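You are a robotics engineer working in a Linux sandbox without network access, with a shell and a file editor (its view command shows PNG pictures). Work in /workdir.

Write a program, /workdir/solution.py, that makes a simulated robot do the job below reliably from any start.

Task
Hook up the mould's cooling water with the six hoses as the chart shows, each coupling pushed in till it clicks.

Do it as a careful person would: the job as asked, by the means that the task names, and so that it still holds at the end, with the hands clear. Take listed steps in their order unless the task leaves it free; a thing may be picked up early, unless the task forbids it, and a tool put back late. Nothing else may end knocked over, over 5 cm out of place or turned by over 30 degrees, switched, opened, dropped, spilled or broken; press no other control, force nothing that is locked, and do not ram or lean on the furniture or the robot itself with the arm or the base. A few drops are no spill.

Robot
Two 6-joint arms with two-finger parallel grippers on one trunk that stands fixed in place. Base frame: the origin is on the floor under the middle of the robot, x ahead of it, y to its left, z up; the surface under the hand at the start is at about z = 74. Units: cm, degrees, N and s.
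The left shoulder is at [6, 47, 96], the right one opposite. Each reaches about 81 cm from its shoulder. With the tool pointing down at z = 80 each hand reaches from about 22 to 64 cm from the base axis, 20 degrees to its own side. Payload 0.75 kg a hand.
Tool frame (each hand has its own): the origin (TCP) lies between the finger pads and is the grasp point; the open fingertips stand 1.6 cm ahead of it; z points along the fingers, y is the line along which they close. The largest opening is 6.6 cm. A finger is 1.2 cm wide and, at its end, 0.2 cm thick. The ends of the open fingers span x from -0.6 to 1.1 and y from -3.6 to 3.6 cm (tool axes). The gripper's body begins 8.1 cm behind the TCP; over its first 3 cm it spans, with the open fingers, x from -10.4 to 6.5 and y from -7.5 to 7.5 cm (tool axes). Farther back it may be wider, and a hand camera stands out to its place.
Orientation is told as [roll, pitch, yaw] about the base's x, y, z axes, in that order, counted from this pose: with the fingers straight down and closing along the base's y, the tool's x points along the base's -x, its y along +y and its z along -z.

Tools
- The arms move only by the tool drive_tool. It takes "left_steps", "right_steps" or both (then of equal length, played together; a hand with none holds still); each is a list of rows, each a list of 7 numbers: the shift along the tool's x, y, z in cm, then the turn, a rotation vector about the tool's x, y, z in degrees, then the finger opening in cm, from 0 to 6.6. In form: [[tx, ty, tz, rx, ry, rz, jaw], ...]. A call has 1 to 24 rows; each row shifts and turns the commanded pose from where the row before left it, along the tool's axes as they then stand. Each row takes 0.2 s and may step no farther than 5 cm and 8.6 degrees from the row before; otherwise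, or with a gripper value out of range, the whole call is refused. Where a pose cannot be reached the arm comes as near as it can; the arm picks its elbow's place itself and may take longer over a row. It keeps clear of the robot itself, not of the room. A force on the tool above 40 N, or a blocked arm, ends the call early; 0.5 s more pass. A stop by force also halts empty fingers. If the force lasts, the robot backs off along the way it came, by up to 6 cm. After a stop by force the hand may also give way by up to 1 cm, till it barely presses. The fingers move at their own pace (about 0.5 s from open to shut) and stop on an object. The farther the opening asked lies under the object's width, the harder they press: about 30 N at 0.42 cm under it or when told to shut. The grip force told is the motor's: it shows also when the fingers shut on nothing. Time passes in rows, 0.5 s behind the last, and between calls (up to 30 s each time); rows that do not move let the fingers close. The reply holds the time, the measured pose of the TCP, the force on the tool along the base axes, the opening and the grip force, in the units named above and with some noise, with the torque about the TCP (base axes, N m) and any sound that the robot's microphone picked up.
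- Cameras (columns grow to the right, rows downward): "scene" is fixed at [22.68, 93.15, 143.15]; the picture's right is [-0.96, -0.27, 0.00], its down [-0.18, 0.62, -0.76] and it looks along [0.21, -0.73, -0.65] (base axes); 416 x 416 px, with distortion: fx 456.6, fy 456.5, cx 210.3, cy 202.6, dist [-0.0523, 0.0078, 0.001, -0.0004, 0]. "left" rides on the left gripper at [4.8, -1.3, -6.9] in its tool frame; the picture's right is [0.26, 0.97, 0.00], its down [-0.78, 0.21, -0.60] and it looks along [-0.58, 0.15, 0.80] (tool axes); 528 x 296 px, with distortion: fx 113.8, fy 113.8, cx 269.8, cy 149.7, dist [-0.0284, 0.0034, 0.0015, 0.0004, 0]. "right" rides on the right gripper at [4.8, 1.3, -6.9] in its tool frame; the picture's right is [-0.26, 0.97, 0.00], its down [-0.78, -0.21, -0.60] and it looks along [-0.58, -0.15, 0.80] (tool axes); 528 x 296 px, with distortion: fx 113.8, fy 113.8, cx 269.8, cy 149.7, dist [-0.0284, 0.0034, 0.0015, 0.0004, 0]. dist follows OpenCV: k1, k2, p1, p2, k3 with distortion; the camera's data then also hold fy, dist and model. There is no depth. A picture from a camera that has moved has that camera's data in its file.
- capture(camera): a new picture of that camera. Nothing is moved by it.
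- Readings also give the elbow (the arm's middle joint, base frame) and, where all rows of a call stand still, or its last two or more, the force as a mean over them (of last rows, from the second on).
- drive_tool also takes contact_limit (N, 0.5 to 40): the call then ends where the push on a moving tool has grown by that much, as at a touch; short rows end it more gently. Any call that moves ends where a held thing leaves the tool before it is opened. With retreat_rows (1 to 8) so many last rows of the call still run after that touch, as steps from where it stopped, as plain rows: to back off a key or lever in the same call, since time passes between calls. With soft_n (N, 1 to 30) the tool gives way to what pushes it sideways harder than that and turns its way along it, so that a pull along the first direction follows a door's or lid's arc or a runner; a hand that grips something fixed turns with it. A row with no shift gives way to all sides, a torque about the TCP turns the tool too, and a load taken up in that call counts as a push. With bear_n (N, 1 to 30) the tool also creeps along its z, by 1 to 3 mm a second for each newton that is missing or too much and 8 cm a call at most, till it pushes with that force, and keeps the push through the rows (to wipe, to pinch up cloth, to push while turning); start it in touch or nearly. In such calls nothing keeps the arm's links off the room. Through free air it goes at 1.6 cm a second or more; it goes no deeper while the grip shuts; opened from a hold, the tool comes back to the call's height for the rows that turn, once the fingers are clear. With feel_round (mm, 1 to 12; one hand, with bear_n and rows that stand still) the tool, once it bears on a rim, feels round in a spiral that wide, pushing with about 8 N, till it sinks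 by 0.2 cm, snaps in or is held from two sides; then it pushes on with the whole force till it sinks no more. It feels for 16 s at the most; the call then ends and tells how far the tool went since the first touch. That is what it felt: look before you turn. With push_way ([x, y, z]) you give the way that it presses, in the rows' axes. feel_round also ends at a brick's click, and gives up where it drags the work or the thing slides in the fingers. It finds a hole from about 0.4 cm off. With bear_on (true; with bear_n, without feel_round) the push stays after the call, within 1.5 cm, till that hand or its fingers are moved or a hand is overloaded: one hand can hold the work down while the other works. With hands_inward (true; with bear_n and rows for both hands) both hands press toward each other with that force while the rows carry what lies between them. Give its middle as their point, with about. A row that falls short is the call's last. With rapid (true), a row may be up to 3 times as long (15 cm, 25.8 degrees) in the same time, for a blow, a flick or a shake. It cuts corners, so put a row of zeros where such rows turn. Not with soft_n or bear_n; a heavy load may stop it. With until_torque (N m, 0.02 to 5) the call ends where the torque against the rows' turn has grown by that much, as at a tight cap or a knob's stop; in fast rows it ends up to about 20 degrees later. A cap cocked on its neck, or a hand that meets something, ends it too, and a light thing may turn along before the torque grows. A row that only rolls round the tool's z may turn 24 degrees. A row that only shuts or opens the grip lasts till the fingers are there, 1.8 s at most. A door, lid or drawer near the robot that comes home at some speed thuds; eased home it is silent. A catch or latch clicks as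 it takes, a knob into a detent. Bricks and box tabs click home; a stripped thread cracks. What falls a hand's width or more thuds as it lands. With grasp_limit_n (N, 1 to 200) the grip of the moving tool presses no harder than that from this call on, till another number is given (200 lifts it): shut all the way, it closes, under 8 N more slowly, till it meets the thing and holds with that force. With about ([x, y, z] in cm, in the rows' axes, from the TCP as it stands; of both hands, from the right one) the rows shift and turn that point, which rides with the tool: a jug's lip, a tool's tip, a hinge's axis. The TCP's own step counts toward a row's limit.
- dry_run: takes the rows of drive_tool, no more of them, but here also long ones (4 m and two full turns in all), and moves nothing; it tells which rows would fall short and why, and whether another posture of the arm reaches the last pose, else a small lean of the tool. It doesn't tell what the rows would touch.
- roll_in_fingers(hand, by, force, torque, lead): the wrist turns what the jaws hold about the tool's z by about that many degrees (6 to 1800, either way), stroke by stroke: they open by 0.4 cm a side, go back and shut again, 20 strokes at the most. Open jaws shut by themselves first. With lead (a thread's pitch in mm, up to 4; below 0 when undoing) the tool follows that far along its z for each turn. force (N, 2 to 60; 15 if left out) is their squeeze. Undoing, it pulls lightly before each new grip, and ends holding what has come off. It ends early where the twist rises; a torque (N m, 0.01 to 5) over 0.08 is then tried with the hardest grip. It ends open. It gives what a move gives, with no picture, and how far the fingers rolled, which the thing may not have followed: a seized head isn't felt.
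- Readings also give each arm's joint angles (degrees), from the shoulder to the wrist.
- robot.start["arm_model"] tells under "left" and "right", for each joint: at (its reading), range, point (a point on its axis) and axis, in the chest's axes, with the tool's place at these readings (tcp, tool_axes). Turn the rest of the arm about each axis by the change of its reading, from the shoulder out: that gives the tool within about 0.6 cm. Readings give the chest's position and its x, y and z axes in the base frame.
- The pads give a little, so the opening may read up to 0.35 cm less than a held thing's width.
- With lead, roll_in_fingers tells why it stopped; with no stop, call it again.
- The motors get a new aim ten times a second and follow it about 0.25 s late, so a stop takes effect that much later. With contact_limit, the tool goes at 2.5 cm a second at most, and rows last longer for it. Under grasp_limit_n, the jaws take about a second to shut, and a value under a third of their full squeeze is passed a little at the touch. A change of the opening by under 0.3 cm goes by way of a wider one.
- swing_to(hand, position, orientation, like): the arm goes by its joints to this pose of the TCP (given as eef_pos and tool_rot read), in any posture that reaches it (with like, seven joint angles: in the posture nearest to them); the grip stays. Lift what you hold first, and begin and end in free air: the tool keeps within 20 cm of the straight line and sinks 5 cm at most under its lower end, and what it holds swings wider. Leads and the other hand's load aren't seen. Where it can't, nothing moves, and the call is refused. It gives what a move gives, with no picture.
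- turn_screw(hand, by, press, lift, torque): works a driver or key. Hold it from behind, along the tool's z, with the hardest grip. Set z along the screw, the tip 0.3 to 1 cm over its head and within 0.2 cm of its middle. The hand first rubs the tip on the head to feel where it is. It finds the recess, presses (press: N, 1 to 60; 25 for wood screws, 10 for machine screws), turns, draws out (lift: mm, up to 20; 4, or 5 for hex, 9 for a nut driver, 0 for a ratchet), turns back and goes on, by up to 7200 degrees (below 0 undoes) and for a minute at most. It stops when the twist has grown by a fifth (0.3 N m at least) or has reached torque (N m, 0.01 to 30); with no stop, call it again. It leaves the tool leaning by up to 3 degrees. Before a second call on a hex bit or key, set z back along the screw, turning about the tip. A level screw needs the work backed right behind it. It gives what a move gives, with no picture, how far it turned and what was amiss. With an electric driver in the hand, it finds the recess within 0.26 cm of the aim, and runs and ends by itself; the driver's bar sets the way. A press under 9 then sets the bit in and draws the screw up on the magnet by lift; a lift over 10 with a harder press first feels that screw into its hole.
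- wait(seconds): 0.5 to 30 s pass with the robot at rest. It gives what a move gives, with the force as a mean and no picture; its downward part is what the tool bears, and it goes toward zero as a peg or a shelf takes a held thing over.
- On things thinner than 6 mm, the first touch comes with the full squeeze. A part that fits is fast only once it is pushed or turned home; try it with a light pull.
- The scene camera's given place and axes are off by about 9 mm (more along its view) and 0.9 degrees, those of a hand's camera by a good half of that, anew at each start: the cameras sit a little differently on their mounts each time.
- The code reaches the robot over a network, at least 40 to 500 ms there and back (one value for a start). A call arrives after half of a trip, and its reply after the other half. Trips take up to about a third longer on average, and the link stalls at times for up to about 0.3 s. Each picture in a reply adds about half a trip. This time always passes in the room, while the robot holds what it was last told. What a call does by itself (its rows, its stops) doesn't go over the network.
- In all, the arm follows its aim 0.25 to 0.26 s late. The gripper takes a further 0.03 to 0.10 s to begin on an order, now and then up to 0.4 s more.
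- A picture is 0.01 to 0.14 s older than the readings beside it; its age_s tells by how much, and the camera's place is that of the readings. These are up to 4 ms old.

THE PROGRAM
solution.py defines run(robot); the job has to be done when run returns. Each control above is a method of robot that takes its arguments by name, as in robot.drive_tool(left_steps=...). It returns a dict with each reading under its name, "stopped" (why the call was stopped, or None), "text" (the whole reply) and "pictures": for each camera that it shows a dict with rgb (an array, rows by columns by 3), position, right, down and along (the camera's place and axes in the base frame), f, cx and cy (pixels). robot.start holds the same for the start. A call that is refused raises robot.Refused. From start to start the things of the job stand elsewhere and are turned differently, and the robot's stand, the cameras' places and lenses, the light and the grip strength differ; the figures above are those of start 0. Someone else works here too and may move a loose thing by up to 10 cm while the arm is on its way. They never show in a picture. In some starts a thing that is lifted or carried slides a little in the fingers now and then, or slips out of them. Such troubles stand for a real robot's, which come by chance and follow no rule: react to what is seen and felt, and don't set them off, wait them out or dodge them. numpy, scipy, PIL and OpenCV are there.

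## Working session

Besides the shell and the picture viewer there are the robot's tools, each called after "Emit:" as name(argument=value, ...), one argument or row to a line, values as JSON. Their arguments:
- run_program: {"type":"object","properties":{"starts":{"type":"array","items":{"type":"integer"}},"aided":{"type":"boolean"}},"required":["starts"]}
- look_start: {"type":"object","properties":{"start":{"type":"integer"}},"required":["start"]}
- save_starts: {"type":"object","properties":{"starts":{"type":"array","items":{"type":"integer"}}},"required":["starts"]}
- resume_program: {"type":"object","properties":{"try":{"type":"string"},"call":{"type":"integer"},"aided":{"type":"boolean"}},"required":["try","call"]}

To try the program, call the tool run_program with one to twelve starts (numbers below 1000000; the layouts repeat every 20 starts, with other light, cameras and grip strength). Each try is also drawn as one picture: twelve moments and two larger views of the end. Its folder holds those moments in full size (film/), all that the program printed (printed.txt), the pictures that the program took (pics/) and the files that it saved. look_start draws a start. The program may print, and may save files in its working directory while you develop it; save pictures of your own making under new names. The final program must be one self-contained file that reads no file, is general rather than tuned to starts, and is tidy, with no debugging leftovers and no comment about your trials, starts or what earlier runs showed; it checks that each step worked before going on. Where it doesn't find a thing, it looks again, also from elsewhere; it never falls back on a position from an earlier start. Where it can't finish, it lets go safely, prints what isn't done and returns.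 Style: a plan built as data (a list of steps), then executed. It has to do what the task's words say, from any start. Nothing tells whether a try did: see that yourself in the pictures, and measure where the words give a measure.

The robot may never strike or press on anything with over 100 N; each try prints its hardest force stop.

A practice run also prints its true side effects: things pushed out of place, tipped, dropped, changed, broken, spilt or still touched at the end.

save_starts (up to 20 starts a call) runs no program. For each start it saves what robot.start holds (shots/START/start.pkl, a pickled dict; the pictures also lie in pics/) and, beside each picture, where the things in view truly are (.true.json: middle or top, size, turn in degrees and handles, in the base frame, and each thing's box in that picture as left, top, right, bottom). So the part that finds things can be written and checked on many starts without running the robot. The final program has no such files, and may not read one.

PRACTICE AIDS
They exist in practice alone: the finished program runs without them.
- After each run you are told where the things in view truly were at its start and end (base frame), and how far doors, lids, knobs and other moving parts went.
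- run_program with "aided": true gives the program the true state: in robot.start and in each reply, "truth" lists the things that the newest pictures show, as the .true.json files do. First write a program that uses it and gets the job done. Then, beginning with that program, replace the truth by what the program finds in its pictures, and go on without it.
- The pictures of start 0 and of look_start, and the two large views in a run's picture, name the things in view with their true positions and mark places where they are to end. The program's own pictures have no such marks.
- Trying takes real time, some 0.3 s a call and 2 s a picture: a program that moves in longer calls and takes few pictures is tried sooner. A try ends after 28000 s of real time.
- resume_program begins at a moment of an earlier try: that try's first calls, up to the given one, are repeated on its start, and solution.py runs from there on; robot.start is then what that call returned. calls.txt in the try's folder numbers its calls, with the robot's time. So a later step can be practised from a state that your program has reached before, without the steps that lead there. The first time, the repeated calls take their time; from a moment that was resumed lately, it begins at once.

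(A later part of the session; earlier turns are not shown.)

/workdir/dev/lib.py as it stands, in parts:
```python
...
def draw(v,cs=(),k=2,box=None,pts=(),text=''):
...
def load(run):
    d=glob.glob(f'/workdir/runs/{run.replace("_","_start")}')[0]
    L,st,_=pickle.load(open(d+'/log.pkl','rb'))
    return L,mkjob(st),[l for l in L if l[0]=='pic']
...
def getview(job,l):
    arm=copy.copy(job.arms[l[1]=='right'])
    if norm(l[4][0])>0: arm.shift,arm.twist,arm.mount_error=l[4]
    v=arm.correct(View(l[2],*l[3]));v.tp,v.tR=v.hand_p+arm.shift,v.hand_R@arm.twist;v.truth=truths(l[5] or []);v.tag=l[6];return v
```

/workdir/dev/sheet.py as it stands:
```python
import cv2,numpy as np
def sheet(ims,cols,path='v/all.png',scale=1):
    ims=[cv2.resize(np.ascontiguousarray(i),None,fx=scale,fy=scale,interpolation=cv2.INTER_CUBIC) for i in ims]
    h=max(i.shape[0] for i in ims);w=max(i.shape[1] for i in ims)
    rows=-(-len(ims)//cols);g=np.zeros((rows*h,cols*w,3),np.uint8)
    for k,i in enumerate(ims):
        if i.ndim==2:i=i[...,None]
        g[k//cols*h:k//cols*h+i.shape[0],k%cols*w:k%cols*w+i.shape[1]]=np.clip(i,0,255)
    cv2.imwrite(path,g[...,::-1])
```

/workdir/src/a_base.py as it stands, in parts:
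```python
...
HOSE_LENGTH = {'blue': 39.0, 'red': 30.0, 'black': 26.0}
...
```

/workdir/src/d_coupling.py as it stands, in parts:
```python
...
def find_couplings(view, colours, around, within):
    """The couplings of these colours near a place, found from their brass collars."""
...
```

```bash
cd /workdir && cat src/f_job.py src/z_dev.py
```

```text
# ---------------------------------------------------------------- the job

# The gripper's body and cameras, as points in the tool's axes.
BODY = np.vstack([grid((-3, 3), (-7.5, -4, 0, 4, 7.5), [-8.1]),
                  grid((-10.4, -7), (-2.5, 2.5), [-8.1]),
                  grid([6.5], (-3, 0, 3), [-8.1]), grid([4.8], (-3, 0, 3), [-6.4])])
GRASP_JAW = 2.5
# Poses of the left hand (x, y, z, pitch) from which the hoses and the ports show; mirrored for
# the right one. Each further list is used only if the ports have not all been found.
SURVEYS = [[(35, 38, 100, 4), (31, 12, 100, 4), (40, 6, 93, 36), (45, 12, 89, 50),
            (44, 26, 90, 46)],
           [(40, 34, 92, 40), (48, 20, 90, 48), (36, 16, 91, 45), (48, 2, 90, 48)],
           [(48, 40, 90, 48), (34, 28, 93, 40), (42, 18, 88, 54), (38, 0, 91, 45)]]


def hand_along(axis, pitch, roll=0):
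    """The tool's axes over a direction, its fingers leaning ahead by pitch, rolled about it."""
    return frame_along(axis) @ euler('XY', [roll, -pitch]) @ FINGERS_DOWN


def overreach(arm, p, R):
    return 0.05 * max(arm.stretch(p, R) - 55, 0) ** 2 + 10 * max(arm.stretch(p, R) - 59.3, 0)


def gap_to(coupling, points, back=-3.0):
    """The least distance of the points from a coupling."""
    along = np.clip((points - coupling.centre) @ coupling.axis, back, 1.6)
    return norm(points - coupling.centre - np.outer(along, coupling.axis)).min() - 0.9


class Job:
    def __init__(self, robot):
        self.arms = [Arm(robot, 'left'), Arm(robot, 'right')]
        self.mouths = self.axes = None
        self.loose = []
        self.plugged = set()

    # ---- looking

    def survey(self):
        """Find the ports, the couplings and the errors of the hands and their cameras."""
        views, sights, result = [[], []], [], None
        for poses in SURVEYS:
            for hand, arm in enumerate(self.arms):
                self.take_turn(arm)
                for x, y, z, pitch in poses:
                    arm.move((np.array([x, y * arm.sign, z]), hand_along(heading(0), pitch)),
                             rest=1)
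                    views[hand].append(arm.look())
                arm.mount_error = find_mount_error(views[hand])
                for view, pose in zip(views[hand][-len(poses):], poses):
                    if pose[3] > 20:
                        view = copy.copy(arm.correct(view))
                        view.mount_p = view.mount_p - arm.mount_error
                        sights.append((hand, view, find_rings(view)))
            result = adjust_survey(sights)
            if result:
                break
        if not result:
            return False
        self.mouths, self.axes = port_poses(result[0])
        for arm, error, own in zip(self.arms, result[1], views):
            arm.shift, arm.twist = error[:3], turn(error[3:])
            note('hand', arm.mount_error, error[:3], np.degrees(error[3:]))  #DEV
            for view in own[:2]:
                self.take_stock(arm.correct(view), HOSE_LENGTH, view.hand_p + [12, 0, 0], 26)
        note('blocks', result[0] * [1, 1, 57.3])  #DEV
        return True

    def seated(self, port):
        """A coupling as it sits in a port."""
        return Coupling(PORT_COLOURS[port], self.mouths[port] - (TIP - SEATED) * self.axes[port],
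                        self.axes[port])

    def take_stock(self, view, colours, around, within):
        """The loose couplings in a view; they replace what was known of that place."""
        seen = [coupling for coupling in find_couplings(view, colours, around, within)
                if not any(in_line(view, coupling, self.seated(port), 1.5)
                           for port in self.plugged)]
        self.loose = seen + [old for old in self.loose if old.colour not in colours or (
            norm(old.centre[:2] - around[:2]) > within / 2
            and all(norm(old.centre - new.centre) > 3 for new in seen))]
        return seen

    def look_over(self, place, colour):
        """Look down on a place with the nearer hand."""
        arm = min(self.arms, key=lambda arm: norm(place[:2] - arm.shoulder[:2])
                  + 0.2 * norm(place[:2] - arm.pose()[0][:2]))
        p = np.array([np.clip(place[0] - 11, 27, 50), place[1], 100])
        R = hand_along(heading(0), 4)
        while arm.stretch(p, R) > 57:
            p[1] += np.sign(arm.shoulder[1] - p[1])
            p[0] -= 0.2
        self.take_turn(arm)
        self.rise(arm, OPEN, (p, R))
        view = arm.look()
        return view, self.take_stock(view, [colour], place, 22)

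    def find_end(self, ports, shunned):
        """The next coupling to plug for this pair of ports, and its port; or None."""
        colour = PORT_COLOURS[ports[0]]
        side = 1 if ports[0] < len(PORTS) / 2 else -1
        places = [self.mouths[list(ports)].mean(0) - [6, 0, 0]]
        known = sorted((c.centre for c in self.loose if c.colour == colour),
                       key=lambda centre: -side * centre[1])
        if known and not self.plugged & set(ports):
            places = [np.mean([c for c in known[:2] if norm(c - known[0]) < 25], axis=0)]
        places += [places[0] + shift for shift in ([-4, 9, 0], [-4, -9, 0], [7, 0, 0])]
        places += [np.array([46.0, y * side, 0]) for y in (48, 28, 8, -12, -32, -50)]
        for count, place in enumerate(places):
            view, seen = self.look_over(place, colour)
            choices = [(cost + 1.5 * sum(norm(c.centre - at) < 1.5 for at in shunned), c, port)
                       for cost, c, port in self.weigh_ends(view, seen, ports, side, count)]
            note('choices', [(round(k, 1), c, port) for k, c, port in choices])  #DEV
            if choices:
                return min(choices, key=lambda choice: choice[0])[1:]
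        return None

    def weigh_ends(self, view, seen, ports, side, looks):
        """Yield the couplings that may go into one of the ports next: cost, coupling, port."""
        fixed = [port for port in self.plugged if PORT_COLOURS[port] == PORT_COLOURS[ports[0]]]
        ends = seen + [self.seated(port) for port in fixed]
        links = np.array([follow_hose(view, end, ends) for end in ends]).reshape(
            len(ends), len(ends), 2)
        doubt = np.minimum(links[..., 0], links[..., 0].T) + np.diag([np.inf] * len(ends))
        note('doubt', ends, doubt, links[..., 1])  #DEV
        mates = pair_up(doubt, tuple(range(len(ends))), 14 + 4 * looks)[1]
        for index, coupling in enumerate(seen):
            mate = mates.get(index)
            if mate is not None and mate >= len(seen):
                if fixed[mate - len(seen)] in ports:
                    yield 0, coupling, sum(ports) - fixed[mate - len(seen)]
            elif self.plugged & set(ports):
                port = sum(ports) - min(self.plugged & set(ports))
                distance = norm(coupling.centre - self.mouths[port])
                if mate is None and looks and distance < 0.8 * HOSE_LENGTH[coupling.colour]:
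                    yield distance, coupling, port
            elif mate is not None:
                port = min(ports) if links[index, mate, 1] > 0 else max(ports)
                aside = side * (coupling.centre[1] + ends[mate].centre[1]) / 2
                yield ((port != ports[0]) - 0.3 * aside + 3 * (1 - coupling.found)
                       + min(self.plan_grasp(coupling, port)[0], 3) / 2), coupling, port
            elif looks > 1:
                yield 30 - 0.3 * side * coupling.centre[1], coupling, ports[0]

    # ---- planning

    def crowding(self, p, R, jaw, others=()):
        """A cost for the hand being too near the blocks, the bench and other couplings."""
        fingers = np.vstack([finger_corners(jaw, sign) for sign in (-1, 1)]).reshape(2, 4, 4, 3)
        fingers = np.linspace(fingers[:, :-1], fingers[:, 1:], 4).reshape(-1, 3)
        points = p + np.vstack([fingers, BODY]) @ R.T
        gaps = [points[len(fingers):, 2].min() - TABLE_Z - 1.5,
                np.maximum(points[:, 0] - 18, points[:, 2] - 85).min()]
        for first, (_, offsets) in zip((0, 4, 8), BLOCKS):
            x, y, z = ((points - self.mouths[first]) @ frame_along(self.axes[first])).T
            aside = np.maximum(y - 2.8, -y - offsets[-1] - 2.8)
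            gaps.append(np.max([-x, x - 13, aside, z - 4], axis=0).min())
            if first == 8:
                gaps.append(np.max([1 - x, x - 12, aside + 1, z - 7], axis=0).min())
        gaps += [gap_to(self.seated(port), points, -5) + 0.3 for port in self.plugged]
        return (12 * max(0.4 - min(gaps), 0)
                + sum(0.5 * max(-gap_to(other, points), 0) for other in others))

    def plan_entry(self, arm, held, port):
        """The tool's axes with which a coupling so held goes best into the port, and the cost."""
        side = unit(np.cross(np.cross(held.axis, [0, 1, 0]), held.axis))
        in_hand = np.c_[held.axis, side, np.cross(held.axis, side)]
        options = []
        for roll in range(-24, 25, 6):
            R = frame_along(self.axes[port]) @ euler('x', roll) @ in_hand.T
            p = self.seated(port).centre - R @ held.centre
            options.append(((roll / 25) ** 2 + overreach(arm, p, R), p, R))
        options = sorted(options, key=lambda option: option[0])[:4]
        return min(((cost + self.crowding(p, R, 2.2), R) for cost, p, R in options),
                   key=lambda option: option[0])

    @staticmethod
    def grasp_pose(coupling, pitch, roll, spot=-0.5):
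        """The pose in which the fingers take a coupling, their tips just short of its underside."""
        R = hand_along(coupling.axis, pitch, roll)
        tips = np.vstack([finger_corners(GRASP_JAW, sign)[:4] for sign in (-1, 1)])
        up = frame_along(coupling.axis)[:, 2]
        below = -((tips - [0.3, 0, 0]) @ R.T @ up).min()
        depth = (below - 0.75) / -(R[:, 2] @ up)
        return coupling.centre + spot * coupling.axis - R @ [0.3, 0, depth], R

    def plan_grasp(self, coupling, port, arms=None):
        """The best way to take a coupling for a port: cost, arm, pitch and roll."""
        others = [c for c in self.loose if 1.2 < norm(c.centre - coupling.centre) < 8]
        options = []
        for arm, pitch in itertools.product(arms or self.arms, (-20, -5, 8, 15, 20, 25, 30)):
            p, R = self.grasp_pose(coupling, pitch, 0)
            held = Coupling(coupling.colour, (coupling.centre - p) @ R, coupling.axis @ R)
            entry = min(self.plan_entry(arm, held, port)[0], 5) + ((pitch - 20) / 22) ** 2
            for roll in (-30, -20, -12, -6, 0, 6, 12, 20, 30):
                p, R = self.grasp_pose(coupling, pitch, roll)
                options.append((entry + abs(roll) / 16 + overreach(arm, p, R)
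                                + 0.003 * norm(p - arm.pose()[0])
                                + self.crowding(p, R, GRASP_JAW, others), arm, pitch, roll))
        return min(options, key=lambda option: option[0])

    # ---- moving

    @staticmethod
    def rise(arm, jaw, *poses):
        """Take the empty hand up out of the work, and on through these poses."""
        p, R = arm.pose()
        if p[2] < 86:
            back = p - 3 * R[:, 2]
            arm.move((back, R), (np.r_[back[:2], max(back[2], 88)], R))
        arm.jaw = jaw
        return not poses or arm.move(*poses, rest=1)

    def park(self, arm):
        p = np.array([28, 47 * arm.sign, 105])
        if norm(arm.pose()[0] - p) > 4:
            self.rise(arm, OPEN, (p, hand_along(heading(0), 0)))

    def take_turn(self, arm):
        for other in self.arms:
            if other is not arm:
                self.park(other)

    def look_closely(self, arm, coupling, within):
        """Find a coupling again in a new picture."""
        view = arm.look()
        seen = [c for c in find_couplings(view, [coupling.colour],
                                          view.on_level(coupling.centre - view.p, LYING_Z), 8)
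                if not any(in_line(view, c, self.seated(port)) for port in self.plugged)]

        def change(new):
            return (norm(np.cross(new.centre - coupling.centre, unit(new.centre - view.p)))
                    + 3 * norm((new.axis - coupling.axis)[:2]))
        return view, min((c for c in seen if change(c) < within), key=change, default=None)

    def pick(self, coupling, port):
        """Grip a coupling. The result is the arm and the coupling in its tool's axes, or None."""
        cost, arm, pitch, roll = self.plan_grasp(coupling, port)
        note('grasp', cost, arm.side, pitch, roll)  #DEV
        self.take_turn(arm)
        level = Coupling(coupling.colour, coupling.centre, unit(coupling.axis * [1, 1, 0.3]))
        p, R = self.grasp_pose(level, pitch, roll)
        p = p + [0, 0, 7] - 2 * level.axis
        while self.crowding(p - UP, R, 5) > 0:
            p = p + UP
        while arm.stretch(p, R) > 58.5:
            p = p + unit((arm.shoulder - p) * [1, 1, 0])
        self.rise(arm, 4.5, (np.r_[p[:2], max(p[2] + 1, 89)], R), (p, R))
        first, coupling = self.look_closely(arm, coupling, 3.5)
        note('hover', coupling, true=coupling)  #DEV
        if coupling is None:
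            return None
        spot = clear_spot(first, coupling)
        cost, _, pitch, roll = self.plan_grasp(coupling, port, [arm])
        note('grasp', cost, pitch, roll, 'spot', spot)  #DEV
        p, R = self.grasp_pose(coupling, pitch, roll, spot)
        away = unit(UP - R[:, 2])
        arm.jaw = GRASP_JAW
        arm.move((p + 4.5 * away, R), (p + 2.6 * away, R), rest=1)
        second, coupling = self.look_closely(arm, coupling, 1.5)
        note('near', coupling, true=coupling)  #DEV
        if coupling is None:
            return None
        note('both', fit_coupling([first, second], coupling))  #DEV
        if abs(coupling.axis[2]) < 0.1:
            coupling.axis = unit(coupling.axis * [1, 1, 0])
        p, R = self.grasp_pose(coupling, pitch, roll, spot)
        arm.move((p + 1.7 * away, R))
        if abs((arm.pose()[0] - p - 1.7 * away) @ R[:, 1]) > 0.2:
            arm.move((p + 1.4 * away, R))
        arm.move((p, R), learn=False)
        note('down', (arm.pose()[0] - p) @ frame_along(coupling.axis), arm.force)  #DEV
        if not arm.grip(0):
            arm.grip(0)
        note('width', arm.width, arm.force)  #DEV
        if not 0.5 < arm.width < 2.0:
            arm.grip(GRASP_JAW)
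            return None
        p, R = arm.pose()
        return arm, Coupling(coupling.colour, (coupling.centre - p) @ R, coupling.axis @ R)

    def carry(self, arm, held, height, goal_p, goal_R):
        """Lift a coupling, nose up so that its hose does not lever it in the fingers, and bring
        it down to a pose."""
        p, R = arm.pose()
        back = p + 3 * unit(UP - R[:, 2]) - 1.5 * unit((R @ held.axis) * [1, 1, 0])
        nose_up = euler('y', -min(1.5 * (height - PORT_Z), 28))
        high = [(np.r_[place[:2], max(height, back[2] + 3)], axes @ nose_up)
                for place, axes in ((back, R), (goal_p, goal_R))]
        return arm.move((back, R), *high, (goal_p + 2.5 * UP, goal_R), (goal_p, goal_R), rest=1)

    def lay_down(self, arm, held):
        """Lower a coupling to the bench where it is, and let go."""
        p, R = arm.pose()
        drop = min((p + R @ (held.centre + s * held.axis))[2] for s in (-1, 1)) - LYING_Z
        arm.move((p - min(drop - 0.7, p[2] - TABLE_Z - 2.6) * UP, R), learn=False)
        arm.grip(GRASP_JAW)

    def entry_place(self, held, R, mouth, port, depth):
        """Where the tool is when the held coupling's tip is so deep in the port."""
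        return mouth + depth * self.axes[port] - R @ (held.centre + TIP * held.axis)

    def sight(self, arm, held, port, mouth):
        """Measure the held coupling and the port's mouth in one picture."""
        view = arm.look()
        p, R = arm.pose()
        held = find_held(view, p, R, held.colour)
        body = Coupling(held.colour, p + R @ held.centre, R @ held.axis)
        note('held', held.centre, np.degrees(np.arcsin(held.axis[1:])), held.found, true=body)  #DEV
        axes = frame_along(body.axis)
        view.hide(body.centre + coupling_outline('red', (view.p - body.centre) @ axes)[0] @ axes.T)
        fits = [fit_port([view], held.colour, mouth + frame_along(self.axes[port]) @ shift,
                         self.axes[port], (0.5, 1, 1, 0.1, 0.5, 0.5))
                for shift in grid([0], (0, -0.5, 0.5), (0, -0.5, 0.5))]
        place, found = max(fits, key=lambda fit: fit[1])
        note('port', (place - self.mouths[port]) @ frame_along(self.axes[port]), found)  #DEV
        return held, place if found > 0.3 else None

    def push_home(self, arm, held, R, mouth, port):
        """Lead the tip along the port's axis and push till it clicks."""
        def tip():
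            now_p, now_R = arm.pose()
            way = now_p + now_R @ (held.centre + TIP * held.axis) - mouth
            return way @ frame_along(self.axes[port])

        for depth in (-1.6, -0.8, -0.35):
            arm.move((self.entry_place(held, R, mouth, port, depth), R))
            note('lead', tip(), arm.force, tip=arm)  #DEV
        lag = arm.aim - arm.q
        if norm(tip()[1:]) > 0.1:
            lag = arm.aim - arm.q
        for depth in (0.35, 0.85):
            arm.press(self.entry_place(held, R, mouth, port, depth), R, lag, np.zeros(3))
            note('enter', tip(), arm.force, tip=arm)  #DEV
        for force in (8, 14, 19, 23, 26, 28):
            done = arm.press(self.entry_place(held, R, mouth, port, tip()[0] + 0.1), R, lag,
                             force * self.axes[port])
            note('push', force, tip(), arm.force, arm.clicked, tip=arm)  #DEV
            if arm.clicked:
                arm.press(self.entry_place(held, R, mouth, port, tip()[0]), R, lag,
                          0.8 * force * self.axes[port])
                note('seat', tip(), arm.force, tip=arm)  #DEV
                return True
            if not done or tip()[0] < 0.45:
                break
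        return False

    def insert(self, arm, held, port):
        """Plug the coupling that is held in front of the port. If it fails, lay it down."""
        mouth = self.mouths[port]
        for nudge in (0, 0.15, -0.15):
            for distance in (2.8, None):
                if arm.width < 0.5:
                    arm.grip(GRASP_JAW)
                    return False
                held, seen = self.sight(arm, held, port, mouth)
                cost, best_R = self.plan_entry(arm, held, port)
                note('entry', cost)  #DEV
                if held.found < 0.4 or cost > 5 or (seen is None and not distance):
                    self.lay_down(arm, held)
                    return False
                mouth = mouth if seen is None else seen
                if distance:
                    R = best_R
                    arm.move((self.entry_place(held, R, mouth, port, -distance - 1), R),
                             (self.entry_place(held, R, mouth, port, -distance), R), rest=1)
            if self.push_home(arm, held, R, mouth + nudge * UP, port):
                arm.grip(0)
                arm.grip(GRASP_JAW)
                note('released', arm.force, tip=arm)  #DEV
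                return True
            arm.move((self.entry_place(held, R, mouth, port, -4.5), R), rest=1, learn=False)
        self.lay_down(arm, held)
        return False

    def plug(self, coupling, port, first_end):
        picked = self.pick(coupling, port)
        if not picked:
            return False
        arm, held = picked
        height = LYING_Z + (0.6 * HOSE_LENGTH[held.colour] + 1 if first_end else 12.5)
        cost, R = self.plan_entry(arm, held, port)
        p = self.entry_place(held, R, self.mouths[port], port, -4.5)
        if cost > 5 or arm.width < 1.45:
            p = p - [4, 0, 0]
            while arm.stretch(p, R) > 57:
                p = p + unit((arm.shoulder - p) * [0.3, 1, 0])
            self.carry(arm, held, height, p, R)
            self.lay_down(arm, held)
            return False
        if not self.carry(arm, held, height, p, R):
            if arm.width > 0.5:
                self.carry(arm, held, 88, p, R)
        return self.insert(arm, held, port)

    def connect(self, *names):
        """Plug one hose into these two ports, by choice the first-named first."""
        ports = tuple(PORTS.index(name) for name in names)
        shunned = []
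        while not self.plugged >= set(ports) and len(shunned) < 7:
            choice = self.find_end(ports, shunned)
            if not choice:
                return False
            coupling, port = choice
            note('=== plug', port, coupling, job=self)  #DEV
            if self.plug(coupling, port, not self.plugged & set(ports)):
                self.plugged.add(port)
                self.loose = [other for other in self.loose if other is not coupling]
            else:
                note('FAILED', port)  #DEV
                shunned.append(coupling.centre)
        return self.plugged >= set(ports)

    def clear_hands(self):
        for arm in sorted(self.arms, key=lambda arm: arm.pose()[0][2]):
            if arm.jaw < GRASP_JAW:
                arm.grip(GRASP_JAW)
            self.park(arm)
        return True


def pair_up(doubt, ends, limit):
    """The pairing of the ends with the least doubt in all: that doubt, and each end's mate."""
    if not ends:
        return 0, {}
    total, mates = pair_up(doubt, ends[1:], limit)
    best = total + limit / 2, mates
    for other in ends[1:]:
        if doubt[ends[0], other] < limit:
            total, mates = pair_up(doubt, tuple(end for end in ends[1:] if end != other), limit)
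            if total + doubt[ends[0], other] < best[0]:
                best = total + doubt[ends[0], other], {**mates, ends[0]: other, other: ends[0]}
    return best


def make_plan(job):
    """The blue hoses go first, beginning with the one that has to move away from the other."""
    blue = [('connect', 'SUPPLY 1', 'IN 1'), ('connect', 'SUPPLY 2', 'IN 2')]
    middle = job.mouths[5:7, 1].mean()
    if sum(c.centre[1] - middle for c in job.loose if c.colour == 'blue') > 0:
        blue.reverse()
    return blue + [('connect', 'OUT 1', 'RETURN 1'),
                   ('connect', 'cavity inner LOOP', 'cavity outer LOOP'),
                   ('connect', 'OUT 2', 'RETURN 2'),
                   ('connect', 'core inner LOOP', 'core outer LOOP')]


def run(robot):
    job = Job(robot)
    try:
        if resumed(job) or job.survey():  #DEV if job.survey():
            for action, *details in make_plan(job)[:STEPS]:  #DEV for action, *details in make_plan(job):
                getattr(job, action)(*details)
    finally:
        job.clear_hands()
        save_log(job)  #DEV
    missing = [name for port, name in enumerate(PORTS) if port not in job.plugged]
    print('Not connected: ' + ', '.join(missing) if missing else 'All six hoses are connected.')


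import os, pickle, sys, time
np.set_printoptions(precision=2, suppress=True, linewidth=250)
LOG, LAST, STEPS = [], {'t': 0, 'calls': 0, 'T0': time.time()}, 99
Coupling.__repr__ = lambda c: '%s(%.2f %.2f %.2f y%.0f r%.0f f%.2f)' % (c.colour[2], *c.centre, np.degrees(np.arctan2(c.axis[1], c.axis[0])), np.degrees(np.arcsin(c.axis[2])), c.found)
def _near(p):
    T = [t for t in LAST.get('truth') or [] if t['name'] == 'hose coupling']
    if not T: return None
    t = min(T, key=lambda t: norm(np.array(t['centre']) - p))
    return Coupling('true', np.array(t['centre']), heading(np.radians(t['yaw'] + 90), np.radians(t.get('tilt', 90) - 90)))
def note(*a, true=None, tip=None, job=None):
    s = ' '.join(f'{x:.2f}' if isinstance(x, float) else str(x).replace('\n', '') for x in a).replace('np.float64', '')
    if true is not None and _near(true.centre): s += f' TRUE {_near(true.centre)}'
    if tip is not None and _near(tip.pose()[0]):
        c = _near(tip.pose()[0]); s += f' w{tip.width} TIP {c.centre + 3 * c.axis} ' + ' '.join(str(c).split()[3:5])
    LOG.append(('note', s))
    if job: LOG.append(('state', LAST['t'], _state(job))); save_log(job)
    if 'quiet' in LAST: print(s)
    else:
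        with open('notes.txt', 'a') as f: print(f"{LAST['t']:.0f} c{LAST['calls']} p{sum(l[0] == 'pic' for l in LOG) - 1} {s}", file=f)
def _state(job):
    return dict(mouths=job.mouths, axes=job.axes, plugged=set(job.plugged), loose=[(c.colour, c.centre, c.axis, c.found) for c in job.loose],
                arms=[{k: copy.deepcopy(v) for k, v in vars(a).items() if k != 'robot'} for a in job.arms], calls=LAST['calls'])
def log_move(arm, before, aims, reply):
    LAST.update(t=reply['t'], truth=reply.get('truth'), calls=LAST['calls'] + 1)
    LOG.append(('move', arm.side, np.array(aims), before, arm.q, reply, sys._getframe(2).f_code.co_name))
    ex = [l for l in reply['text'].split('\n') if l and not l.startswith(('t:', 'left', 'right', 'chest', 'stops so', 'heard: snap'))]
    if ex or reply['stopped']: note('EXTRA', reply['stopped'], ex)
def log_picture(arm, picture):
    LAST['calls'] += 1
    LOG.append(('pic', arm.side, picture, (arm.read_p, arm.read_R, arm.width), (arm.shift, arm.twist, arm.mount_error), LAST.get('truth'), sys._getframe(2).f_code.co_name))
def save_log(job):
    with open('log.pkl', 'wb') as f: pickle.dump((LOG, _state(job), time.time() - LAST['T0']), f)
def resumed(job):
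    t = job.arms[0].robot.start['t']
    if t < 1: return False
    L = pickle.load(open('/workdir/runs/' + open('/workdir/resume.txt').read().strip() + '/log.pkl', 'rb'))[0]
    st = min((l for l in L if l[0] == 'state'), key=lambda l: abs(l[1] - t))[2]
    job.mouths, job.axes, job.plugged, job.loose = st['mouths'], st['axes'], st['plugged'], [Coupling(*c) for c in st['loose']]
    for a, d in zip(job.arms, st['arms']): vars(a).update(d)
    LAST['calls'] = st['calls']
    return True
```

```bash
cd /workdir && cat src/c_ports.py; cat dev/lib.py dev/ed.py build.py; ls runs | tail -30
```

```text
# ---------------------------------------------------------------- ports

RING_LOOK = {'red': (1.1, 0.23, 0.2), 'blue': (0.17, 0.45, 1.03), 'black': (0.17, 0.17, 0.17)}
OPPONENT = np.float32([[0.33, 0.33, 0.33], [0.9, -0.9, 0], [0.45, 0.45, -0.9]])


def port_template(colour, radius):
    half = int(radius * 1.3 + 1)
    distance = np.hypot(*np.mgrid[-half:half + 1, -half:half + 1])
    image = np.ones(distance.shape + (3,))
    looks = [(0.13, 0.13, 0.13), (1.15, 0.9, 0.42), RING_LOOK[colour]]
    for ring, look in zip(PORT_RADII[::-1], looks[::-1]):
        cover = ndtr((ring / PORT_RADII[2] * radius - distance) / 1.1)[..., None]
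        image += cover * (look - image)
    return image.astype(np.float32) @ OPPONENT.T


def port_outline(colour, eye):
    angle = np.linspace(0, 2 * np.pi, 24, endpoint=False)
    outward = np.tile(np.c_[0 * angle, np.cos(angle), np.sin(angle)], (3, 1))
    points = outward * np.repeat(PORT_RADII, len(angle))[:, None]
    hole, brass, ring = (np.array(TINT[name]) for name in ('black', 'brass', colour))
    tints = np.repeat([hole - brass, brass - ring, ring], len(angle), axis=0)
    return points, unit(np.cross(np.cross([1, 0, 0], outward), points - eye)), tints


def fit_port(views, colour, place, axis, spread=(1.5, 1, 1, 0.1, 1, 2), reaches=(2, 1.5, 1, 1)):
    place, _, found = fit_outline(views, lambda eye: port_outline(colour, eye), place,
                                  frame_along(axis), spread, reaches)
    return place, found


def find_rings(view):
    """The open ports in a view, from left to right: their colours and rough places."""
    scale, hits = 130, []
    across, down = np.meshgrid(np.arange(-240, 241) / scale, np.arange(0, 190) / scale)
    for ahead in heading(np.array([-0.28, 0, 0.28])):
        rays = ahead + across[..., None] * np.cross(ahead, UP) - down[..., None] * UP
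        image = view.sample(view.rgb, view.p + rays) @ OPPONENT.T
        for radius, colour in itertools.product(4.2 * 1.17 ** np.arange(9), RING_LOOK):
            template = port_template(colour, radius)
            size = len(template)
            match = cv2.matchTemplate(image, template, cv2.TM_CCOEFF_NORMED)
            peaks = (match > 0.7) & (match == cv2.dilate(match, np.ones((5, 5))))
            hits += [(match[y, x], colour, ahead,
                      rays[y + size // 2, x + size // 2] * scale * PORT_RADII[2] / radius)
                     for y, x in zip(*np.nonzero(peaks))
                     if image[y:y + size, x:x + size, 2].std() > 0.03]
    rings = []
    for _, colour, ahead, way in sorted(hits, key=lambda hit: -hit[0]):
        if all(norm(np.cross(place - view.p, unit(way))) > 1 for _, place in rings):
            place, found = fit_port([view], colour, view.p + way, ahead, (2, 2, 2, 0.1, 5, 15),
                                    (1, 1, 1, 1))
            if found > 0.6:
                rings.append((colour, place))
    return sorted(rings, key=lambda ring: -unit((ring[1] - view.p)[:2])[1])


def match_block(view, rings, block):
    """The four rings that make up a block and its pose (x, y, yaw), or None."""
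    colours, offsets = BLOCKS[block]
    best, least = None, 25
    for chosen in itertools.combinations(rings, 4):
        if any((seen == 'red') != (due == 'red') for (seen, _), due in zip(chosen, colours)):
            continue
        rows, sides = [], []
        for (_, place), offset in zip(chosen, offsets):
            along = np.outer(unit(place - view.p), unit(place - view.p))
            weight = ((np.eye(3) - along) / 0.004 + along / 0.05) / norm(place - view.p)
            rows.append(np.c_[weight, weight * offset])
            sides.append(weight @ place)
        line, misfit = np.linalg.lstsq(np.vstack(rows), np.hstack(sides), rcond=None)[:2]
        cost = misfit[0] + ((norm(line[3:]) - 1) / 0.05) ** 2 + (line[5] / 0.1) ** 2
        if cost < least:
            best, least = (chosen, (line[0], line[1], np.arctan2(line[3], -line[4]))), cost
    return best


def port_poses(blocks):
    """The mouths of the twelve ports and their axes, which point into the blocks."""
    axes = np.repeat(heading(blocks[:, 2]), 4, axis=0)
    first = np.repeat(np.c_[blocks[:, :2], [PORT_Z] * 3], 4, axis=0)
    offsets = np.hstack([offsets for _, offsets in BLOCKS])
    return first + offsets[:, None] * np.cross(axes, UP), axes


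def pair_rings(view, blocks, within, rings):
    """The pixel of each port that one of the rings (colour, pixel) clearly is."""
    mouths, axes = port_poses(blocks)
    pairs = {}
    for colour, pixel in rings:
        ray = view.ray(pixel)
        off = norm(np.cross(mouths - view.p, ray))
        port = int(off.argmin())
        if (off[port] < within and ray @ axes[port] > 0.5
                and (colour == 'red') == (PORT_COLOURS[port] == 'red')):
            pairs[port] = pixel
    return pairs if len(pairs) > 2 else {}


def adjust_survey(sights):
    """Fit the blocks' poses and each hand's error to the sights: (hand, view, rings).

    The result is the poses and, for each hand, the shift and the turn in its own axes from
    where it is read to where it is; or None while a block has not been seen whole.
    """
    guesses, pairs = [[], [], []], []
    for _, view, rings in sights:
        pairs.append({})
        for block in range(3):
            match = match_block(view, rings, block)
            if match:
                guesses[block].append(match[1])
                pairs[-1].update({4 * block + i: view.pixel(ring[1])
                                  for i, ring in enumerate(match[0])})
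    if not all(guesses):
        return None
    spread = np.r_[np.tile([0.6, 0.6, 0.6, 0.05, 0.05, 0.05], 2),
                   np.tile([0.2, 0.2, 0.25, 0.009, 0.009, 0.009], len(sights))]

    def placed(x, index):
        hand, view = sights[index][0], copy.copy(sights[index][1])
        error = x[9:].reshape(-1, 6)[[hand, 2 + index]].sum(0)
        view.place(view.hand_p + error[:3], view.hand_R @ turn(error[3:]))
        return view

    def misfit(x):
        mouths = port_poses(x[:9].reshape(3, 3))[0]
        off = np.vstack([placed(x, index).pixel(mouths[list(pair)]) - list(pair.values())
                         for index, pair in enumerate(pairs) if pair])
        return np.r_[x[9:] / spread, off.ravel() / 0.25]

    x = np.r_[np.ravel([np.median(guess, axis=0) for guess in guesses]), 0 * spread]
    for within in (1.2, 0.4, None):
        x = least_squares(misfit, x, x_scale='jac', loss='soft_l1', f_scale=4, max_nfev=20).x
        if within:
            pairs = [pair_rings(placed(x, index), x[:9].reshape(3, 3), within,
                                [(colour, view.pixel(place)) for colour, place in rings])
                     for index, (_, view, rings) in enumerate(sights)]
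            if len(set().union(*pairs)) < len(PORTS):
                return None
    note('survey', [sorted(pair) for pair in pairs], misfit(x).std())  #DEV
    return x[:9].reshape(3, 3), x[9:21].reshape(2, 6)


import glob,pickle,sys,time
sys.path.insert(0,'/workdir/dev')
for f in sorted(glob.glob('/workdir/src/[a-z]_*.py')): exec(compile(open(f).read(),f,'exec'))
from sheet import sheet
LAST['quiet']=1
np.set_printoptions(precision=2,suppress=True,linewidth=200)
def rawview(pic,r,side):
    v=View(pic,np.array(r[side+'_eef_pos']),euler('xyz',r[side+'_tool_rot'])@FINGERS_DOWN,r[side+'_grip_width'])
    v.tp,v.tR,v.w=v.hand_p,v.hand_R,v.width
    return v
def mask(v):
    for s in(-1,1): v.hide(v.tp+finger_corners(v.w,s)@v.tR.T)
def draw(v,cs=(),k=2,box=None,pts=(),text=''):
    im=np.clip(v.rgb*165,0,255);im[v.free==0,1]+=30
    im=np.clip(cv2.resize(im[::-1,::-1],None,fx=k,fy=k,interpolation=cv2.INTER_CUBIC),0,255).astype(np.uint8)
    px=lambda P:np.round((np.array([527.5,295.5])-v.pixel(P))*k-.5).astype(int)
    for c in cs:
        R=frame_along(c.axis);P=coupling_outline(c.colour,(v.p-c.centre)@R)[0]@R.T+c.centre
        for u in px(P): cv2.circle(im,tuple(map(int,u)),0 if k<3 else 1,(0,255,0),-1)
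        cv2.putText(im,f'{c.colour[2]}{c.found:.2f}',tuple(map(int,px(c.centre+4*c.axis))),0,.4,(0,255,255))
    for P in pts:
        for u in px(np.array(P)): cv2.circle(im,tuple(map(int,u)),1,(255,0,255),-1)
    if box: im=im[int(box[0]*k):int(box[1]*k),int(box[2]*k):int(box[3]*k)].copy()
    cv2.putText(im,text,(3,14),0,.5,(0,255,0))
    return im
def truths(T):
    return [(np.array(t['centre']),heading(np.radians(t['yaw']+90),np.radians(t.get('tilt',90)-90))) for t in T if t['name']=='hose coupling']
class FakeRobot: pass
def load(run):
    d=glob.glob(f'/workdir/runs/{run.replace("_","_start")}')[0]
    L,st,_=pickle.load(open(d+'/log.pkl','rb'))
    return L,mkjob(st),[l for l in L if l[0]=='pic']
def mkjob(st):
    job=Job.__new__(Job);job.mouths,job.axes,job.plugged,job.loose=st['mouths'],st['axes'],st['plugged'],[Coupling(*c) for c in st['loose']]
    job.arms=[Arm.__new__(Arm) for _ in(0,1)]
    for a,d in zip(job.arms,st['arms']): vars(a).update(d)
    return job
def getview(job,l):
    arm=copy.copy(job.arms[l[1]=='right'])
    if norm(l[4][0])>0: arm.shift,arm.twist,arm.mount_error=l[4]
    v=arm.correct(View(l[2],*l[3]));v.tp,v.tR=v.hand_p+arm.shift,v.hand_R@arm.twist;v.truth=truths(l[5] or []);v.tag=l[6];return v
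import glob
def rep(a,b,n=1):
    fs=[f for f in glob.glob('/workdir/src/*.py') if a in open(f).read()]
    assert len(fs)==1,(fs,a)
    s=open(fs[0]).read();assert s.count(a)==n,(s.count(a),a)
    open(fs[0],'w').write(s.replace(a,b))
def between(a,b,new):
    fs=[f for f in glob.glob('/workdir/src/*.py') if a in open(f).read()]
    assert len(fs)==1,(fs,a)
    s=open(fs[0]).read();i=s.index(a);j=s.index(b,i+1) if b else len(s)
    open(fs[0],'w').write(s[:i]+new+s[j:])
import glob,sys,re
final='final' in sys.argv
out=''
for f in sorted(glob.glob('/workdir/src/[a-y]_*.py')): out+=open(f).read()
if final:
    lines=[]
    for l in out.split('\n'):
        if '#DEV' in l:
            rest=l.split('#DEV')[1].strip()
            if rest: lines.append(re.match(' *',l).group()+rest)
        else: lines.append(l)
    out='\n'.join(lines)
else:
    out+=open('/workdir/src/z_dev.py').read()+'\n'.join(a for a in sys.argv[1:])+'\n'
compile(out,'solution.py','exec');open('/workdir/solution.py','w').write(out);print(len(out.split('\n')),'lines')
002_start0
003_start0
003_start27
003_start3
004_start1
004_start10
004_start14
004_start16
004_start18
004_start19
004_start5
004_start7
005_start7
006_start7
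007_start7
008_start7
009_start7
010_start7
011_start4
011_start5
011_start6
012_start0
012_start18
012_start4
012_start7
```

View /workdir/start0/pics/000_scene.png

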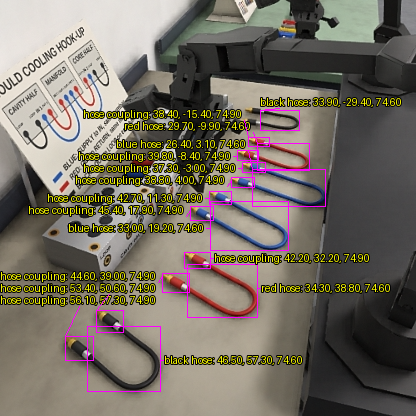

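```bash
cd /workdir/dev && cat t2.py; cat > t6.py <<'E'
from lib import *
ims=[]
for run,i in(('012_7',16),('012_18',10),('012_4',10),('012_0',10)):
    L,job,P=load(run);v=getview(job,P[i])
    cs=find_couplings(v,HOSE_LENGTH,v.tp+[12,0,0],26)
    im=draw(v,cs,3,(90,230,140,390),text=f'{run} {v.tp}')
    sh=np.dstack([v.share['brass']+v.share['red'],v.share['brass']+.5*v.share['black'],v.share['blue']])[::-1,::-1]
    sh=cv2.resize((np.clip(sh,0,1)*255).astype(np.uint8),None,fx=3,fy=3,interpolation=cv2.INTER_NEAREST)[270:690,420:1170]
    ims+=[im,sh]
sheet(ims,2)
E
python3 t6.py
```

```text
from lib import *
ims=[]
for st in (1,5,14,16,18,19):
    s,L=pickle.load(open(f'runs/004_start{st}/log.pkl','rb'))
    for i in(1,7):
        side,r,pic,T=L[i];v=rawview(pic,r,side);mask(v);t=time.time()
        cs=find_couplings(v,('red','blue','black'),v.tp+[8,0,0],32)
        print(st,i,round(time.time()-t,2),[(c.colour[2],round(float(c.like),2),round(float(c.found),2),round(float(c.centre[2]),1)) for c in cs])
        ims.append(draw(v,cs,2,(110,296,90,440),text=f'{st} {i}'))
sheet(ims,3)
```

View /workdir/v/all.png

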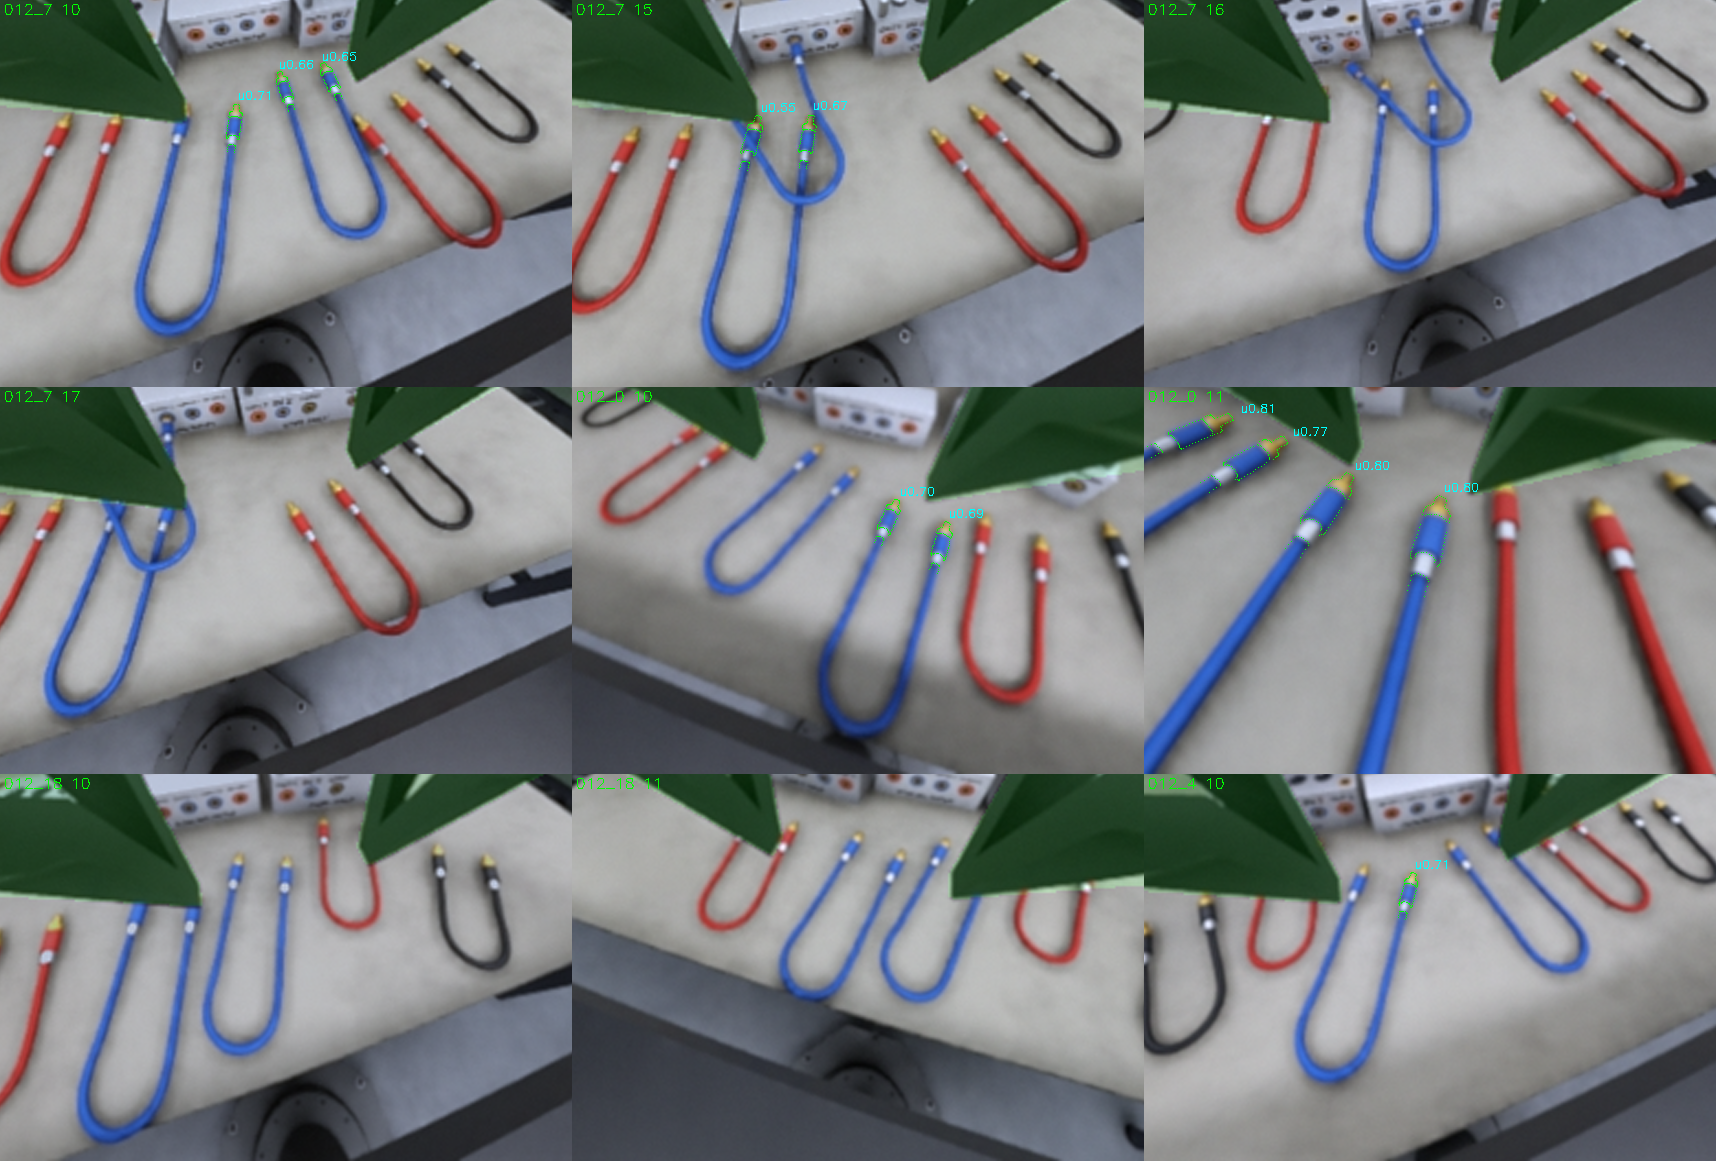

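```bash
cd /workdir/dev && cat sheet.py; ls -la ../v/all.png; ls
```

```text
import cv2,numpy as np
def sheet(ims,cols,path='v/all.png',scale=1):
    ims=[cv2.resize(np.ascontiguousarray(i),None,fx=scale,fy=scale,interpolation=cv2.INTER_CUBIC) for i in ims]
    h=max(i.shape[0] for i in ims);w=max(i.shape[1] for i in ims)
    rows=-(-len(ims)//cols);g=np.zeros((rows*h,cols*w,3),np.uint8)
    for k,i in enumerate(ims):
        if i.ndim==2:i=i[...,None]
        g[k//cols*h:k//cols*h+i.shape[0],k%cols*w:k%cols*w+i.shape[1]]=np.clip(i,0,255)
    cv2.imwrite(path,g[...,::-1])
-rw-r--r-- 1 agent agent 2374503 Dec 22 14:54 ../v/all.png
an1.py
an2.py
an3.py
an4.py
an5.py
an6.py
an7.py
an8.py
arm0.py
ba.pkl
ba2.pkl
ed.py
kin.py
lagplot.py
lib.py
moves.py
ports.pkl
ports2.pkl
sheet.py
show.py
t1.py
t2.py
t3.py
t4.py
t5.py
t6.py
vis0.py
```

```bash
cd /workdir/dev && sed -i "s#path='v/all.png'#path='/workdir/v/all.png'#" sheet.py && python3 t6.py && ls -la ../v/all.png
```

```text
-rw-r--r-- 1 agent agent 1754786 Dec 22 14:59 ../v/all.png
```

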